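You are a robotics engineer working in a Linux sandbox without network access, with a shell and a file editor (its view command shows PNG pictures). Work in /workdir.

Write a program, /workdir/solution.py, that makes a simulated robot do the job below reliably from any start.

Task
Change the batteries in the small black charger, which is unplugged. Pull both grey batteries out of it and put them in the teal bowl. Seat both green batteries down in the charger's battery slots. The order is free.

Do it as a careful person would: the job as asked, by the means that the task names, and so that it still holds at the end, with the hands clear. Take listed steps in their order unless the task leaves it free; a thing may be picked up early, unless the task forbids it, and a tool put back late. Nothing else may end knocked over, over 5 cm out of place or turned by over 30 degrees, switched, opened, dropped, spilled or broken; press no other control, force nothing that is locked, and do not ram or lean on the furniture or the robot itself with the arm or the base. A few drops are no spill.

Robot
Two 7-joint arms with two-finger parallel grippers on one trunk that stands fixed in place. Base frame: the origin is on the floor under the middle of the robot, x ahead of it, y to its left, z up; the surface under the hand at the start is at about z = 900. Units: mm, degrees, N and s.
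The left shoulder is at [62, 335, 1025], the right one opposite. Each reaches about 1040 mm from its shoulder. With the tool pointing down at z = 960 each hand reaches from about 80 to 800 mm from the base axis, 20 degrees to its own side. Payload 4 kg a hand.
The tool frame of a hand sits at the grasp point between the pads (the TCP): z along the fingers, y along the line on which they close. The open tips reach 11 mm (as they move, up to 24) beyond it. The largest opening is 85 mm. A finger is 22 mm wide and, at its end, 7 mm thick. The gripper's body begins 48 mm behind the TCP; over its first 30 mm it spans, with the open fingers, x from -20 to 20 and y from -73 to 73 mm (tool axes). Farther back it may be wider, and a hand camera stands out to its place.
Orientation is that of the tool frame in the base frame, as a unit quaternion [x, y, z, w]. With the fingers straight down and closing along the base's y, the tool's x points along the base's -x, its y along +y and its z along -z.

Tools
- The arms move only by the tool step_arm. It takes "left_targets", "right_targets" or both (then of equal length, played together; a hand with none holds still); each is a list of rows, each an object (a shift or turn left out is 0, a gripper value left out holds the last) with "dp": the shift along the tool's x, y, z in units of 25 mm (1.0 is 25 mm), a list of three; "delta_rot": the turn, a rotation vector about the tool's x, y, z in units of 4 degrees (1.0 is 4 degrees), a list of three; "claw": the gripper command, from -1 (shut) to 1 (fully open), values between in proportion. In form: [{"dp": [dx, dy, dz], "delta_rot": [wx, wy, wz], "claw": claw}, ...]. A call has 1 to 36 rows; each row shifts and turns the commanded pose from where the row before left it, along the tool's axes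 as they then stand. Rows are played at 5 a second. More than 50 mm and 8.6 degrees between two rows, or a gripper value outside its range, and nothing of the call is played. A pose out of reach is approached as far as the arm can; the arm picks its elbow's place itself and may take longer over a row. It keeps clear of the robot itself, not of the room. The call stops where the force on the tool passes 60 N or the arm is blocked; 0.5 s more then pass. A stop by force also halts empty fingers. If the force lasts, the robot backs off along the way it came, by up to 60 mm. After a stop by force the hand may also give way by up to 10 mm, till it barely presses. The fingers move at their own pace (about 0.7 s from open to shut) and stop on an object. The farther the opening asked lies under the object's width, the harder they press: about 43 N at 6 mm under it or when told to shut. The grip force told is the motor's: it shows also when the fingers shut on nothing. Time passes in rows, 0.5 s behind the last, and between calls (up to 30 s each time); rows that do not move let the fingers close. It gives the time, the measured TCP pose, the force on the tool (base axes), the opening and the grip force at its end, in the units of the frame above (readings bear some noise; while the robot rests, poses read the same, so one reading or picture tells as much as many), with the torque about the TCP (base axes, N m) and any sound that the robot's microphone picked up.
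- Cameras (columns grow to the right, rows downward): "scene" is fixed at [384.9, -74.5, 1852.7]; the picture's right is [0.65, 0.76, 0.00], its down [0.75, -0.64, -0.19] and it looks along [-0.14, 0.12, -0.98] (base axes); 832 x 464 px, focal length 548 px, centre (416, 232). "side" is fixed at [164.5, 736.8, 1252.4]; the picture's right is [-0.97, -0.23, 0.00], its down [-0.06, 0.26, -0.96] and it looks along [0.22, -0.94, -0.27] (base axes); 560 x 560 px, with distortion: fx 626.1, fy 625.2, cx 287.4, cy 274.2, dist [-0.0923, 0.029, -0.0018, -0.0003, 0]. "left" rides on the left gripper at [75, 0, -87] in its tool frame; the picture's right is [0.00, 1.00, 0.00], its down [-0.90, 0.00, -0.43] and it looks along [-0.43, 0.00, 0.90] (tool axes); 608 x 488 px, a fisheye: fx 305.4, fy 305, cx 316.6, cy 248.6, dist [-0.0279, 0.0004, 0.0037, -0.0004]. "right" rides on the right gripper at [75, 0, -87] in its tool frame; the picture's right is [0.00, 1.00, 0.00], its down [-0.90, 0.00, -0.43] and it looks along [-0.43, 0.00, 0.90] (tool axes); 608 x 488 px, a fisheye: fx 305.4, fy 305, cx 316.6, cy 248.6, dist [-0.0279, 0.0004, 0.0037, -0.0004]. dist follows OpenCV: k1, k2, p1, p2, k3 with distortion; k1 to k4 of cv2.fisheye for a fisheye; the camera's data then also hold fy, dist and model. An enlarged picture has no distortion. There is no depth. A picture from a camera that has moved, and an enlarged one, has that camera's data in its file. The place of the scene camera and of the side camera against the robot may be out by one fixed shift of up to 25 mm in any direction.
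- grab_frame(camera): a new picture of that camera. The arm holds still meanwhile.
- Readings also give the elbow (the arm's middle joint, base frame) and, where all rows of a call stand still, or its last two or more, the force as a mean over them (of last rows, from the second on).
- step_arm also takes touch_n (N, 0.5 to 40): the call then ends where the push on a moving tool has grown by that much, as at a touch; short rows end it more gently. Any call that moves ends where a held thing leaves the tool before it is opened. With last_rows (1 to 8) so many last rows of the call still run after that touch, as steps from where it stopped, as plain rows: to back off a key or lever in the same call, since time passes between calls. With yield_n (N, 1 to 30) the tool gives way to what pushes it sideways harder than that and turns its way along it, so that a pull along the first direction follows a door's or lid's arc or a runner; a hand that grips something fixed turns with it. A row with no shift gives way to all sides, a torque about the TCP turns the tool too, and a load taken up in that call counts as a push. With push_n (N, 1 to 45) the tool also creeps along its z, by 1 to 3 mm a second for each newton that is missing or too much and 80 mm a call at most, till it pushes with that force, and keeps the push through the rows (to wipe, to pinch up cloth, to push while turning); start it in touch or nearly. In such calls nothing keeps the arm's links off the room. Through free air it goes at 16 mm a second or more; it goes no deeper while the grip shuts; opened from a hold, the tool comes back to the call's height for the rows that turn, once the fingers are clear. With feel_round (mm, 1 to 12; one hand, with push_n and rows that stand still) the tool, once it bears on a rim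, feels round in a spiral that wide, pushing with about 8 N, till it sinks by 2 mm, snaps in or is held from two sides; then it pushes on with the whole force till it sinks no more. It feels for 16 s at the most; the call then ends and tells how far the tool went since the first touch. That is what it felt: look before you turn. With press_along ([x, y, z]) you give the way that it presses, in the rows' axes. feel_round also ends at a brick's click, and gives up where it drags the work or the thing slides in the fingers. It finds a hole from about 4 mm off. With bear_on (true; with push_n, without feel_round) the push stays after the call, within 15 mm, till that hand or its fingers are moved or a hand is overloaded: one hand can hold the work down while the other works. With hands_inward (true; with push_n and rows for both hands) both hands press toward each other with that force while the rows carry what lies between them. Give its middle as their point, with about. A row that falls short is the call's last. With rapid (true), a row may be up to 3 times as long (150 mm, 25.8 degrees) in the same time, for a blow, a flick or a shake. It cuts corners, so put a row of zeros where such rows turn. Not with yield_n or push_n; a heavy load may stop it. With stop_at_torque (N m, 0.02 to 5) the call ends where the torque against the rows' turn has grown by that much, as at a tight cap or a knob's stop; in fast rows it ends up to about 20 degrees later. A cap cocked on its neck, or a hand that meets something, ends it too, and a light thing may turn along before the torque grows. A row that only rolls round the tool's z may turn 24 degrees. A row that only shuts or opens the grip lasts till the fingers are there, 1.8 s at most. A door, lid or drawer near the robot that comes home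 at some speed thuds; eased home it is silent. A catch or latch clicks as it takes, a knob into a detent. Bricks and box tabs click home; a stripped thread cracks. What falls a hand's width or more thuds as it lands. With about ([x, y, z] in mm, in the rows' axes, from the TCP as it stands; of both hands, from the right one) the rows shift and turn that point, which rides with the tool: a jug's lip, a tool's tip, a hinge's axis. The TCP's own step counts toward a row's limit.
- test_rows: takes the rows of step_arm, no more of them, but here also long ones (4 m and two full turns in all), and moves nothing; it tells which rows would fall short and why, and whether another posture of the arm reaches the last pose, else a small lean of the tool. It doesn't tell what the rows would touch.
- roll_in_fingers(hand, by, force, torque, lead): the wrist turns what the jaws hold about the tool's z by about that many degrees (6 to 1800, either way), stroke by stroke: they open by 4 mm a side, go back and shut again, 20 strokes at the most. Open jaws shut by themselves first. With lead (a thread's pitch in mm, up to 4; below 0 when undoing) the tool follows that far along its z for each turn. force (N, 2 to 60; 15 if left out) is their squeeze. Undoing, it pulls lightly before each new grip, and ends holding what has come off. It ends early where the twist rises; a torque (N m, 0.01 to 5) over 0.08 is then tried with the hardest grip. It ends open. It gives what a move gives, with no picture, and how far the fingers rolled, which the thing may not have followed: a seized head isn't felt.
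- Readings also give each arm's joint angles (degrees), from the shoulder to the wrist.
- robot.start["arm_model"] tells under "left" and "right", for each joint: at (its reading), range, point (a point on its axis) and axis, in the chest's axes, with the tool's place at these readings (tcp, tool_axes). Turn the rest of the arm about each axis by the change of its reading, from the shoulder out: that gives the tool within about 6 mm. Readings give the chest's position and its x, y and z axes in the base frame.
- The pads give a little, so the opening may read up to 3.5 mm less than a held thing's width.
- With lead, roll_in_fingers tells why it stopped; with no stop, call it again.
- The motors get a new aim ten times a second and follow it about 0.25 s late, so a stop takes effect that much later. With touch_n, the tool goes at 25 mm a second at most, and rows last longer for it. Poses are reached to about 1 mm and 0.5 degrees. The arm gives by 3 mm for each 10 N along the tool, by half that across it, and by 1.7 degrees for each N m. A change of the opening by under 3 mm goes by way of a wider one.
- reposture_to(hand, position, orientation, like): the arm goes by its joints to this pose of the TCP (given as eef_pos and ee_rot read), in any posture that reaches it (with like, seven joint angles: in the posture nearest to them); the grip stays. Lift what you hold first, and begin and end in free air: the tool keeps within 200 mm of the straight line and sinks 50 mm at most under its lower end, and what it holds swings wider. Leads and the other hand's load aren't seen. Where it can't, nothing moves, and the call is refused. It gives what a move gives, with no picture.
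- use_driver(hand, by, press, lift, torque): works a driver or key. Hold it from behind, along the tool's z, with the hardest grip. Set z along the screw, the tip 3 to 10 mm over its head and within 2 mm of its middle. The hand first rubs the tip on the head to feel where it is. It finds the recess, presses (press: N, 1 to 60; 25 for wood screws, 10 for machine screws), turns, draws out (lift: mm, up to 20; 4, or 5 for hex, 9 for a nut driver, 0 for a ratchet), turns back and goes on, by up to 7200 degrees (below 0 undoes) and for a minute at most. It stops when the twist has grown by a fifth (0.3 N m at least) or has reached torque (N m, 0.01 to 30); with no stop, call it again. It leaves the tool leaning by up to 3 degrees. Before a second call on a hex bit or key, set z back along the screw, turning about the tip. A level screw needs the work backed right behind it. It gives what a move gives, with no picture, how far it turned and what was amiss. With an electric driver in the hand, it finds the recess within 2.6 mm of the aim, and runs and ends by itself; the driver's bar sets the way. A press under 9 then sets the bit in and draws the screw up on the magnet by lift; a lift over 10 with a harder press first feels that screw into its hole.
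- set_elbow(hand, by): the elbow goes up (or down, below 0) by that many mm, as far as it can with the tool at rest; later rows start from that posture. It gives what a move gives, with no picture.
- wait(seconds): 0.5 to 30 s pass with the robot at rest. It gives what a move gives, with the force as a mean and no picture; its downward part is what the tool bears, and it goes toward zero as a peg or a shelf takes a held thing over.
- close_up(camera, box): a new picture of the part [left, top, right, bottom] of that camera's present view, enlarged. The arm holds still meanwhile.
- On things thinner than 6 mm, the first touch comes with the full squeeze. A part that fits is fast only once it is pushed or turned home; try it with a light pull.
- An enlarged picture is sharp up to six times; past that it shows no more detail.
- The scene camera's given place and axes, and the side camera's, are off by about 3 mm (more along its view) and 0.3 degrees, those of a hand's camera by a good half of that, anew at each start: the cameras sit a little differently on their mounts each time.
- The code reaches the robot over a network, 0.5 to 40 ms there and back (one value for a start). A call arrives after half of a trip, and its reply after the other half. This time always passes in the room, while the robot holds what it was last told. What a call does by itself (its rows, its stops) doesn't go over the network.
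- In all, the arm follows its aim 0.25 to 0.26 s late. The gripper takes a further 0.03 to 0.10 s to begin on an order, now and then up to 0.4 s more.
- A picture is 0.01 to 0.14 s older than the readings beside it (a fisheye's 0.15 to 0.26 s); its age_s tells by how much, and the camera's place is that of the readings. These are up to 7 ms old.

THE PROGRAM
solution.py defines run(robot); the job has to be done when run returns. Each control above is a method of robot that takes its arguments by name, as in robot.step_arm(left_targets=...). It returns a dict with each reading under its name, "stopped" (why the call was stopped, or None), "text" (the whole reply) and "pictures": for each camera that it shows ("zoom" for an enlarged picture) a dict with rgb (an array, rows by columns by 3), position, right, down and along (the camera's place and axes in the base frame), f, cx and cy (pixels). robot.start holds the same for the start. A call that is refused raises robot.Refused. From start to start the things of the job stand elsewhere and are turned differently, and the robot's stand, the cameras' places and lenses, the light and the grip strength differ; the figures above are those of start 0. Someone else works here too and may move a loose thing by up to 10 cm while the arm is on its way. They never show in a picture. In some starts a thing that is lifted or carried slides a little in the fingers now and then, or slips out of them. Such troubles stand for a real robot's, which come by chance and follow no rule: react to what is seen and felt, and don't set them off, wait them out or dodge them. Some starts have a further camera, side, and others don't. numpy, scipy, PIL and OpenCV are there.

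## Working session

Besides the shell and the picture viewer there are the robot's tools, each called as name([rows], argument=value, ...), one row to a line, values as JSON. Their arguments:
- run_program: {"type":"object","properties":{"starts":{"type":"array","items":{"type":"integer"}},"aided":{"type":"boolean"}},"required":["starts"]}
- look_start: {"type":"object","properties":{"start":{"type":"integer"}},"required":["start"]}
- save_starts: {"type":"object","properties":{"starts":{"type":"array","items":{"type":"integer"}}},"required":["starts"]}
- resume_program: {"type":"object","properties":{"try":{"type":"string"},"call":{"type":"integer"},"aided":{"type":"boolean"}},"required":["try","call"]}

Start 0 reads:
time_s: 0.0
left_eef_pos: [332.9, 175.2, 1179.8]
left_ee_rot: [0.0, 1.0, 0.0, 0.0]
left_force: [0.0, 0.2, 0.0]
left_torque: [-0.01, 0.0, 0.03]
left_width: 85.4
left_grasp_force: 0.0
left_joint angles: [26.7, 0.4, -2.6, 81.6, 0.0, 98.0, 150.7]
left_elbow: [64.0, 334.8, 1445.6]
right_eef_pos: [436.9, -142.6, 1132.5]
right_ee_rot: [0.0, 1.0, 0.0, 0.0]
right_force: [-0.4, -0.1, -0.5]
right_torque: [-0.01, -0.02, 0.0]
right_width: 85.1
right_grasp_force: 0.1
right_joint angles: [6.8, 16.8, -28.1, 72.8, 7.8, 92.3, 146.4]
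right_elbow: [178.9, -319.7, 1427.4]
chest position: [0.2, -0.1, 1024.7]
chest axes: [[1.0, 0.0, 0.0], [0.0, 1.0, 0.0], [0.0, 0.0, 1.0]]
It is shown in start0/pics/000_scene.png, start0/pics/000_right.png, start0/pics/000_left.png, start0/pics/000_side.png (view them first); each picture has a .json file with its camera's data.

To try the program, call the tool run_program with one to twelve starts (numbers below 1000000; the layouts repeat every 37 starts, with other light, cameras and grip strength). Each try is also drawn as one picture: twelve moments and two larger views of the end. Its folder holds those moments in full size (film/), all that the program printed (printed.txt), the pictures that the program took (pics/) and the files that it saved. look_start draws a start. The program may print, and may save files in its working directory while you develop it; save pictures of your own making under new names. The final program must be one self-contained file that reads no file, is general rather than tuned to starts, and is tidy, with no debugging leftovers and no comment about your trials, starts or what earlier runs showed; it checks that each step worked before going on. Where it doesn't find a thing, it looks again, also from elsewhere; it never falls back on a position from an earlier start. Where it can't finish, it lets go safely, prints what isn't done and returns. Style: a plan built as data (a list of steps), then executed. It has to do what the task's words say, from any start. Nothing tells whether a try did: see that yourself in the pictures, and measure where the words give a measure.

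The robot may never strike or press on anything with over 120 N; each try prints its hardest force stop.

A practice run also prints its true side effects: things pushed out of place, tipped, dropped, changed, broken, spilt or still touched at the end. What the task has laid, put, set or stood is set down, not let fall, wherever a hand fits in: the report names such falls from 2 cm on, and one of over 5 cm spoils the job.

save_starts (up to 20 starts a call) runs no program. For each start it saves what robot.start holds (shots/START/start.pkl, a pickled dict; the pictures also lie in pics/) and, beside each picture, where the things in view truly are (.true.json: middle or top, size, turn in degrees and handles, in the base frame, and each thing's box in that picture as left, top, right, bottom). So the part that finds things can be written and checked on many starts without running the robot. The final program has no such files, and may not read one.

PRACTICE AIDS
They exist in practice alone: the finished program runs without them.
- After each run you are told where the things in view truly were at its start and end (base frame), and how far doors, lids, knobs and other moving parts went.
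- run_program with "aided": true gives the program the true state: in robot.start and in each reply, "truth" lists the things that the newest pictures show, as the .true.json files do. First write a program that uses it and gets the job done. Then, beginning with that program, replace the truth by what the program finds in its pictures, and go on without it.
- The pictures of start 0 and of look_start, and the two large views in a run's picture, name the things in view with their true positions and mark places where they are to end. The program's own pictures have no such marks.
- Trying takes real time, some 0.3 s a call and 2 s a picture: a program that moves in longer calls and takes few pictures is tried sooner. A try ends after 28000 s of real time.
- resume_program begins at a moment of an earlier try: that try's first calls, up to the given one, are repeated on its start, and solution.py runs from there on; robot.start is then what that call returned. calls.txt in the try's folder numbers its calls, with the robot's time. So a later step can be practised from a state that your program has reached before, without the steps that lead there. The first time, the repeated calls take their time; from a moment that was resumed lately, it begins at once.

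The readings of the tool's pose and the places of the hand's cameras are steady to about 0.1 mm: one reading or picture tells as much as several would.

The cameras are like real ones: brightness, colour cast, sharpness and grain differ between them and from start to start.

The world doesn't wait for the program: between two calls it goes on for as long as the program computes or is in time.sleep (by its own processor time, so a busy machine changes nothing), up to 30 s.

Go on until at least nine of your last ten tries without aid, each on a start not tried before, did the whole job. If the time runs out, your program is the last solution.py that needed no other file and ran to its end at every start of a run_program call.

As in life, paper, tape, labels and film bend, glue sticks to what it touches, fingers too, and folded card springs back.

```bash
cd /workdir; ls -laR . | head -50; cat start0/pics/*.json; nproc; free -g; python3 -c "import sys, numpy, scipy, cv2; print(sys.version, numpy.__version__, scipy.__version__, cv2.__version__)"
```

```text
.:
total 16
drwxr-xr-x  4 agent agent 4096 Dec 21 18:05 .
drwxr-xr-x 22 root  root  4096 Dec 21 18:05 ..
drwxr-xr-x  2 agent agent 4096 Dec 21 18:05 pics
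drwxr-xr-x  3 agent agent 4096 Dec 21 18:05 start0

./pics:
total 8
drwxr-xr-x 2 agent agent 4096 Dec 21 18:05 .
drwxr-xr-x 4 agent agent 4096 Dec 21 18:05 ..

./start0:
total 12
drwxr-xr-x 3 agent agent 4096 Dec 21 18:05 .
drwxr-xr-x 4 agent agent 4096 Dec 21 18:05 ..
drwxr-xr-x 2 agent agent 4096 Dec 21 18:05 pics

./start0/pics:
total 1688
drwxr-xr-x 2 agent agent   4096 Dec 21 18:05 .
drwxr-xr-x 3 agent agent   4096 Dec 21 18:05 ..
-rw-r--r-- 1 agent agent    268 Jan  1  1970 000_left.json
-rw-r--r-- 1 agent agent 380545 Jan  1  1970 000_left.png
-rw-r--r-- 1 agent agent    270 Jan  1  1970 000_right.json
-rw-r--r-- 1 agent agent 362365 Jan  1  1970 000_right.png
-rw-r--r-- 1 agent agent    193 Jan  1  1970 000_scene.json
-rw-r--r-- 1 agent agent 570170 Jan  1  1970 000_scene.png
-rw-r--r-- 1 agent agent    274 Jan  1  1970 000_side.json
-rw-r--r-- 1 agent agent 384147 Jan  1  1970 000_side.png
{"position": [258.3, 175.1, 1267.8], "right": [-0.0, 1.0, 0.0006], "down": [0.9024, -0.0002, 0.4308], "along": [0.4308, 0.0006, -0.9024], "f": 305.4, "cx": 316.6, "cy": 248.6, "fy": 305.0, "dist": [-0.0279, 0.0004, 0.0037, -0.0004], "model": "fisheye", "age_s": 0.204}{"position": [362.6, -142.7, 1219.1], "right": [0.0005, 1.0, 0.0007], "down": [0.9023, -0.0008, 0.4312], "along": [0.4312, 0.0004, -0.9023], "f": 305.4, "cx": 316.6, "cy": 248.6, "fy": 305.0, "dist": [-0.0279, 0.0004, 0.0037, -0.0004], "model": "fisheye", "age_s": 0.25}{"position": [384.9, -74.5, 1852.7], "right": [0.6487, 0.761, 0.0], "down": [0.7475, -0.6372, -0.1879], "along": [-0.143, 0.1219, -0.9822], "f": 548.1, "cx": 416.0, "cy": 232.0, "age_s": 0.044}{"position": [164.5, 736.8, 1252.4], "right": [-0.9729, -0.2312, 0.0], "down": [-0.0624, 0.2627, -0.9629], "along": [0.2227, -0.9368, -0.27], "f": 626.1, "cx":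 287.4, "cy": 274.2, "fy": 625.2, "dist": [-0.0923, 0.029, -0.0018, -0.0003, 0], "model": "radial", "age_s": 0.022}2
               total        used        free      shared  buff/cache   available
Mem:               3           0           3           0           0           3
Swap:              0           0           0
3.13.15 (main, Aug  5 2026, 12:25:43) [GCC 15.3.0] 2.3.5 1.16.1 4.12.0
```

View /workdir/start0/pics/000_scene.png

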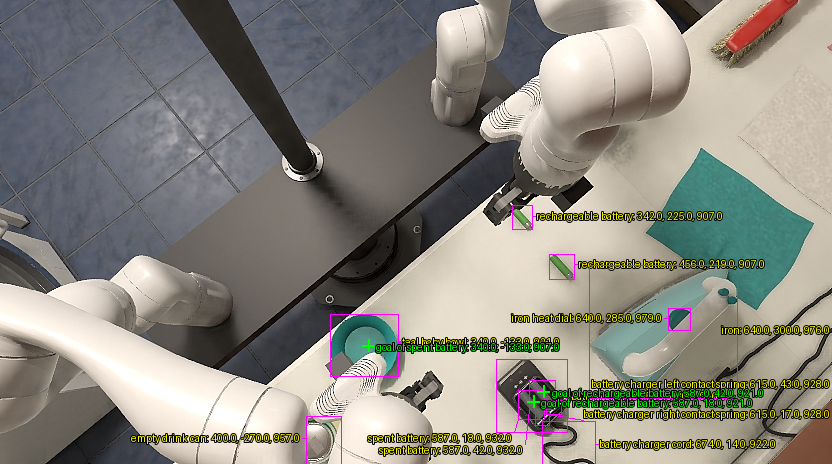

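View /workdir/start0/pics/000_right.png

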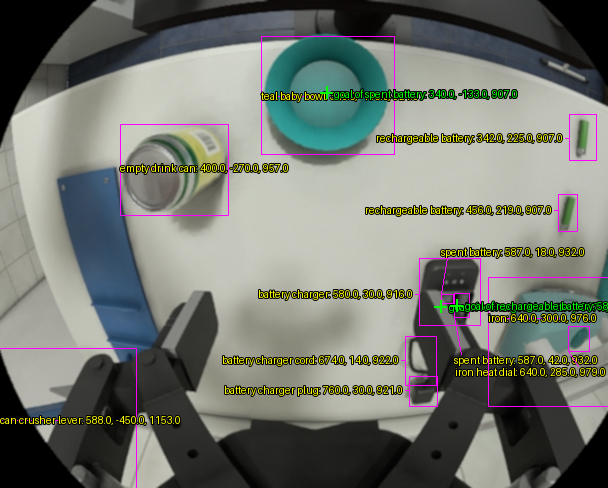

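View /workdir/start0/pics/000_left.png

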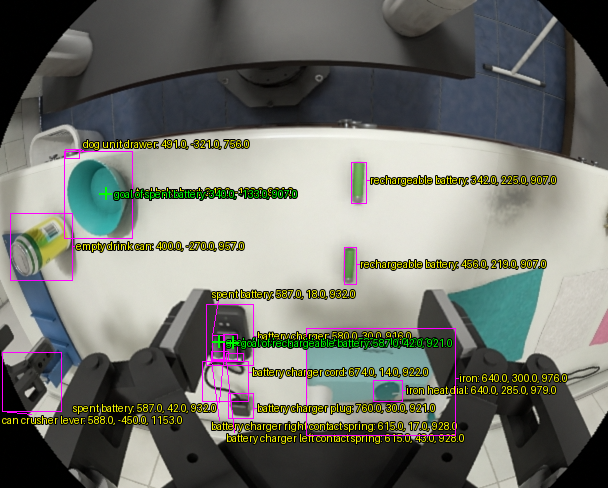

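View /workdir/start0/pics/000_side.png

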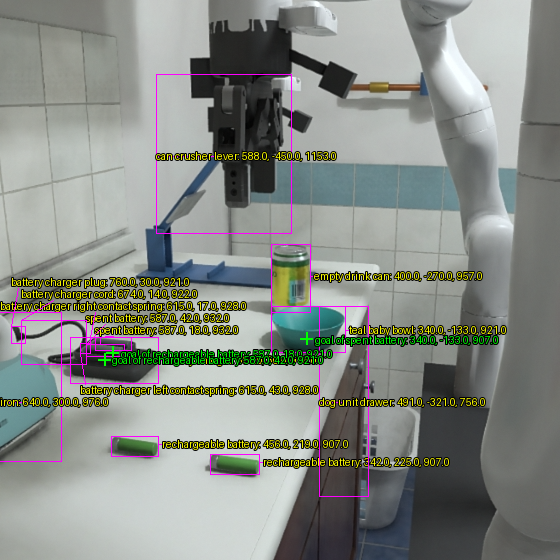

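save_starts(starts=[0,1,2,3,4,5,6,7,8,9,10,11,12,13,14,15,16,17,18,19])

```text
shots/0: start.pkl, pics/000_scene.true.json, pics/000_right.true.json, pics/000_left.true.json, pics/000_side.true.json
shots/1: start.pkl, pics/000_scene.true.json, pics/000_right.true.json, pics/000_left.true.json, pics/000_side.true.json
shots/2: start.pkl, pics/000_scene.true.json, pics/000_right.true.json, pics/000_left.true.json, pics/000_side.true.json
shots/3: start.pkl, pics/000_scene.true.json, pics/000_right.true.json, pics/000_left.true.json, pics/000_side.true.json
shots/4: start.pkl, pics/000_scene.true.json, pics/000_right.true.json, pics/000_left.true.json, pics/000_side.true.json
shots/5: start.pkl, pics/000_scene.true.json, pics/000_right.true.json, pics/000_left.true.json, pics/000_side.true.json
shots/6: start.pkl, pics/000_scene.true.json, pics/000_right.true.json, pics/000_left.true.json, pics/000_side.true.json
shots/7: start.pkl, pics/000_scene.true.json, pics/000_right.true.json, pics/000_left.true.json, pics/000_side.true.json
shots/8: start.pkl, pics/000_scene.true.json, pics/000_right.true.json, pics/000_left.true.json, pics/000_side.true.json
shots/9: start.pkl, pics/000_scene.true.json, pics/000_right.true.json, pics/000_left.true.json, pics/000_side.true.json
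shots/10: start.pkl, pics/000_scene.true.json, pics/000_right.true.json, pics/000_left.true.json, pics/000_side.true.json
shots/11: start.pkl, pics/000_scene.true.json, pics/000_right.true.json, pics/000_left.true.json, pics/000_side.true.json
shots/12: start.pkl, pics/000_scene.true.json, pics/000_right.true.json, pics/000_left.true.json, pics/000_side.true.json
shots/13: start.pkl, pics/000_scene.true.json, pics/000_right.true.json, pics/000_left.true.json, pics/000_side.true.json
shots/14: start.pkl, pics/000_scene.true.json, pics/000_right.true.json, pics/000_left.true.json, pics/000_side.true.json
shots/15: start.pkl, pics/000_scene.true.json, pics/000_right.true.json, pics/000_left.true.json, pics/000_side.true.json
shots/16: start.pkl, pics/000_scene.true.json, pics/000_right.true.json, pics/000_left.true.json, pics/000_side.true.json
shots/17: start.pkl, pics/000_scene.true.json, pics/000_right.true.json, pics/000_left.true.json, pics/000_side.true.json
shots/18: start.pkl, pics/000_scene.true.json, pics/000_right.true.json, pics/000_left.true.json, pics/000_side.true.json
shots/19: start.pkl, pics/000_scene.true.json, pics/000_right.true.json, pics/000_left.true.json, pics/000_side.true.json
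```

save_starts(starts=[20,21,22,23,24,25,26,27,28,29,30,31,32,33,34,35,36])

```text
shots/20: start.pkl, pics/000_scene.true.json, pics/000_right.true.json, pics/000_left.true.json, pics/000_side.true.json
shots/21: start.pkl, pics/000_scene.true.json, pics/000_right.true.json, pics/000_left.true.json, pics/000_side.true.json
shots/22: start.pkl, pics/000_scene.true.json, pics/000_right.true.json, pics/000_left.true.json, pics/000_side.true.json
shots/23: start.pkl, pics/000_scene.true.json, pics/000_right.true.json, pics/000_left.true.json, pics/000_side.true.json
shots/24: start.pkl, pics/000_scene.true.json, pics/000_right.true.json, pics/000_left.true.json, pics/000_side.true.json
shots/25: start.pkl, pics/000_scene.true.json, pics/000_right.true.json, pics/000_left.true.json, pics/000_side.true.json
shots/26: start.pkl, pics/000_scene.true.json, pics/000_right.true.json, pics/000_left.true.json, pics/000_side.true.json
shots/27: start.pkl, pics/000_scene.true.json, pics/000_right.true.json, pics/000_left.true.json, pics/000_side.true.json
shots/28: start.pkl, pics/000_scene.true.json, pics/000_right.true.json, pics/000_left.true.json, pics/000_side.true.json
shots/29: start.pkl, pics/000_scene.true.json, pics/000_right.true.json, pics/000_left.true.json, pics/000_side.true.json
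shots/30: start.pkl, pics/000_scene.true.json, pics/000_right.true.json, pics/000_left.true.json, pics/000_side.true.json
shots/31: start.pkl, pics/000_scene.true.json, pics/000_right.true.json, pics/000_left.true.json, pics/000_side.true.json
shots/32: start.pkl, pics/000_scene.true.json, pics/000_right.true.json, pics/000_left.true.json, pics/000_side.true.json
shots/33: start.pkl, pics/000_scene.true.json, pics/000_right.true.json, pics/000_left.true.json, pics/000_side.true.json
shots/34: start.pkl, pics/000_scene.true.json, pics/000_right.true.json, pics/000_left.true.json, pics/000_side.true.json
shots/35: start.pkl, pics/000_scene.true.json, pics/000_right.true.json, pics/000_left.true.json, pics/000_side.true.json
shots/36: start.pkl, pics/000_scene.true.json, pics/000_right.true.json, pics/000_left.true.json, pics/000_side.true.json
```

```bash
cd /workdir; ls shots/0 shots/0/pics; cat shots/0/pics/000_scene.true.json; python3 -c "
import pickle
d=pickle.load(open('shots/0/start.pkl','rb'))
for k,v in d.items():
    if k=='pictures':
        for c,p in v.items(): print(c,{a:(b if a!='rgb' else b.shape) for a,b in p.items()})
    else: print(k,repr(v))
"
```

```text
shots/0:
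pics
start.pkl

shots/0/pics:
000_left.json
000_left.png
000_left.true.json
000_right.json
000_right.png
000_right.true.json
000_scene.json
000_scene.png
000_scene.true.json
000_side.json
000_side.png
000_side.true.json
{"time_s": 0.0, "things": [{"name": "spent battery", "centre": [587.0, 18.0, 932.0], "size": [14.0, 50.0, 14.0], "yaw": 90.0, "tilt": 0, "foot_top_z": [925.0, 939.0], "box": [518, 390, 544, 419]}, {"name": "teal baby bowl", "centre": [340.0, -133.0, 921.0], "size": [112.0, 112.0, 41.0], "yaw": -40.0, "tilt": 0, "foot_top_z": [900.0, 941.0], "box": [330, 314, 398, 376]}, {"name": "spent battery", "centre": [587.0, 42.0, 932.0], "size": [14.0, 50.0, 14.0], "yaw": 90.0, "tilt": 0, "foot_top_z": [925.0, 939.0], "box": [529, 380, 555, 409]}, {"name": "rechargeable battery", "centre": [342.0, 225.0, 907.0], "size": [14.0, 50.0, 14.0], "yaw": 90.0, "tilt": 0, "foot_top_z": [900.0, 914.0], "box": [512, 205, 532, 229]}, {"name": "battery charger bay", "top": [587.0, 30.0, 921.0], "size": [50.0, 54.0], "yaw": -90.0}, {"name": "rechargeable battery", "centre": [456.0, 219.0, 907.0], "size": [14.0, 50.0, 14.0], "yaw": 90.0, "tilt": 0, "foot_top_z": [900.0, 914.0], "box": [549, 254, 574, 279]}, {"name": "empty drink can", "centre": [400.0, -270.0, 957.0], "size": [66.0, 66.0, 115.0], "yaw": 90.0, "tilt": 0, "foot_top_z": [900.0, 1015.0], "box": [306, 416, 341, 464]}, {"name": "battery charger right contact spring", "centre": [615.0, 17.0, 928.0], "moves": "slides", "axis": [1.0, 0.0, 0.0], "now": 0.9, "shut_open": [0.0, 4.0], "box": [535, 411, 549, 425]}, {"name": "battery charger", "centre": [580.0, 30.0, 916.0], "size": [75.0, 105.0, 32.0], "yaw": -90.0, "tilt": 0, "foot_top_z": [900.0, 932.0], "box": [496, 359, 567, 432]}, {"name": "battery charger left contact spring",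 "centre": [615.0, 43.0, 928.0], "moves": "slides", "axis": [1.0, 0.0, 0.0], "now": 0.9, "shut_open": [0.0, 4.0], "box": [546, 400, 561, 414]}, {"name": "can crusher lever", "centre": [588.0, -450.0, 1153.0], "handles": [[486.0, -450.0, 1277.0]], "moves": "turns", "axis": [0.0, 1.0, 0.0], "pivot": [730.0, -450.0, 986.0], "now": 50.0, "shut_open": [-8.0, 50.0]}, {"name": "battery charger cord", "centre": [674.0, 14.0, 922.0], "corners": [[632.0, 30.0, 908.0], [655.0, -15.0, 936.0], [731.0, 30.0, 933.0], [731.0, 30.0, 933.0]], "top_z": 946.0, "box": [542, 421, 595, 464]}, {"name": "iron heat dial", "centre": [640.0, 285.0, 979.0], "handles": [[640.0, 285.0, 980.0]], "moves": "turns", "axis": [0.0, 0.0, -1.0], "pivot": [640.0, 285.0, 974.0], "now": 0.0, "shut_open": [0.0, 270.0], "box": [668, 308, 690, 330]}, {"name": "iron", "centre": [640.0, 300.0, 976.0], "size": [280.0, 115.0, 151.0], "yaw": -90.0, "tilt": 0, "foot_top_z": [900.0, 1052.0], "handles": [[640.0, 290.0, 1029.0]], "box": [589, 265, 737, 398]}, {"name": "battery charger plug", "centre": [760.0, 30.0, 921.0], "size": [36.0, 40.0, 43.0], "yaw": -90.0, "tilt": 2, "foot_top_z": [899.0, 944.0]}, {"name": "dog unit drawer", "centre": [491.0, -321.0, 756.0], "handles": [[277.0, -321.0, 783.0]], "moves": "slides", "axis": [-1.0, 0.0, 0.0], "now": 0.0, "shut_open": [0.0, 400.0]}]}stopped None
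text 'time_s: 0.0\nleft_eef_pos: [332.9, 175.2, 1179.8]\nleft_ee_rot: [0.0, 1.0, 0.0, 0.0]\nleft_force: [0.0, 0.2, 0.0]\nleft_torque: [-0.01, 0.0, 0.03]\nleft_width: 85.4\nleft_grasp_force: 0.0\nleft_joint angles: [26.7, 0.4, -2.6, 81.6, 0.0, 98.0, 150.7]\nleft_elbow: [64.0, 334.8, 1445.6]\nright_eef_pos: [436.9, -142.6, 1132.5]\nright_ee_rot: [0.0, 1.0, 0.0, 0.0]\nright_force: [-0.4, -0.1, -0.5]\nright_torque: [-0.01, -0.02, 0.0]\nright_width: 85.1\nright_grasp_force: 0.1\nright_joint angles: [6.8, 16.8, -28.1, 72.8, 7.8, 92.3, 146.4]\nright_elbow: [178.9, -319.7, 1427.4]\nchest position: [0.2, -0.1, 1024.7]\nchest axes: [[1.0, 0.0, 0.0], [0.0, 1.0, 0.0], [0.0, 0.0, 1.0]]'
time_s 0.0
left_eef_pos [332.9, 175.2, 1179.8]
left_ee_rot [0.0, 1.0, 0.0, 0.0]
left_force [0.0, 0.2, 0.0]
left_torque [-0.01, 0.0, 0.03]
left_width 85.4
left_grasp_force 0.0
left_joint angles [26.7, 0.4, -2.6, 81.6, 0.0, 98.0, 150.7]
left_elbow [64.0, 334.8, 1445.6]
right_eef_pos [436.9, -142.6, 1132.5]
right_ee_rot [0.0, 1.0, 0.0, 0.0]
right_force [-0.4, -0.1, -0.5]
right_torque [-0.01, -0.02, 0.0]
right_width 85.1
right_grasp_force 0.1
right_joint angles [6.8, 16.8, -28.1, 72.8, 7.8, 92.3, 146.4]
right_elbow [178.9, -319.7, 1427.4]
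chest position [0.2, -0.1, 1024.7]
chest axes [[1.0, 0.0, 0.0], [0.0, 1.0, 0.0], [0.0, 0.0, 1.0]]
scene {'position': array([ 384.9,  -74.5, 1852.7]), 'right': array([0.6487, 0.761 , 0.    ]), 'down': array([ 0.7475, -0.6372, -0.1879]), 'along': array([-0.143 ,  0.1219, -0.9822]), 'f': 548.1, 'cx': 416.0, 'cy': 232.0, 'age_s': 0.044, 'rgb': (464, 832, 3)}
right {'position': array([ 362.6, -142.7, 1219.1]), 'right': array([5.e-04, 1.e+00, 7.e-04]), 'down': array([ 9.023e-01, -8.000e-04,  4.312e-01]), 'along': array([ 4.312e-01,  4.000e-04, -9.023e-01]), 'f': 305.4, 'cx': 316.6, 'cy': 248.6, 'fy': 305.0, 'dist': array([-0.0279,  0.0004,  0.0037, -0.0004]), 'model': 'fisheye', 'age_s': 0.25, 'rgb': (488, 608, 3)}
left {'position': array([ 258.3,  175.1, 1267.8]), 'right': array([-0.e+00,  1.e+00,  6.e-04]), 'down': array([ 9.024e-01, -2.000e-04,  4.308e-01]), 'along': array([ 4.308e-01,  6.000e-04, -9.024e-01]), 'f': 305.4, 'cx': 316.6, 'cy': 248.6, 'fy': 305.0, 'dist': array([-0.0279,  0.0004,  0.0037, -0.0004]), 'model': 'fisheye', 'age_s': 0.204, 'rgb': (488, 608, 3)}
side {'position': array([ 164.5,  736.8, 1252.4]), 'right': array([-0.9729, -0.2312,  0.    ]), 'down': array([-0.0624,  0.2627, -0.9629]), 'along': array([ 0.2227, -0.9368, -0.27  ]), 'f': 626.1, 'cx': 287.4, 'cy': 274.2, 'fy': 625.2, 'dist': array([-0.0923,  0.029 , -0.0018, -0.0003,  0.    ]), 'model': 'radial', 'age_s': 0.022, 'rgb': (560, 560, 3)}
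arm_model {'left': {'at': [26.71, 0.4, -2.62, 81.6, 0.02, 98.0, 150.66], 'range': [[-175.0, 175.0], [-126.0, 126.0], [-175.0, 175.0], [2.0, 145.0], [-175.0, 175.0], [-117.0, 117.0], [-175.0, 175.0]], 'point': [[60.0, 330.0, -128.4], [62.4, 334.8, 0.0], [66.6, 339.8, 210.4], [64.8, 333.6, 420.8], [241.6, 226.9, 449.7], [333.0, 175.4, 464.5], [332.9, 175.2, 297.0]], 'axis': [[0.0, 0.0, -1.0], [0.4495, 0.8933, 0.0], [0.0063, -0.0032, 1.0], [0.4899, 0.8718, -0.0003], [0.8633, -0.4851, 0.1391], [0.4899, 0.8718, 0.0], [-0.0001, 0.0, -1.0]], 'slides': [False, False, False, False, False, False, False], 'tcp': [332.9, 175.2, 155.0], 'tool_axes': [[-1.0, 0.0, 0.0001], [0.0, 1.0, 0.0], [-0.0001, 0.0, -1.0]]}, 'right': {'at': [6.84, 16.81, -28.06, 72.77, 7.81, 92.26, 146.4], 'range': [[-175.0, 175.0], [-126.0, 126.0], [-175.0, 175.0], [2.0, 145.0], [-175.0, 175.0], [-117.0, 117.0], [-175.0, 175.0]], 'point': [[60.0, -330.0, -128.4], [60.6, -335.3, 0.0], [121.8, -334.4, 201.4], [178.7, -321.9, 403.6], [348.7, -201.5, 412.8], [436.8, -142.9, 417.0], [436.7, -142.7, 249.5]], 'axis': [[0.0, 0.0, 1.0], [-0.1192, 0.9929, 0.0], [-0.2872, -0.0345, -0.9573], [-0.5522, 0.8225, 0.136], [-0.8326, -0.5524, -0.0397], [-0.5529, 0.8333, 0.0003], [0.0, -0.0003, 1.0]], 'slides': [False, False, False, False, False, False, False], 'tcp': [436.7, -142.6, 107.5], 'tool_axes': [[-1.0, 0.0006, 0.0], [0.0006, 1.0, 0.0003], [0.0, 0.0003, -1.0]]}}
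```

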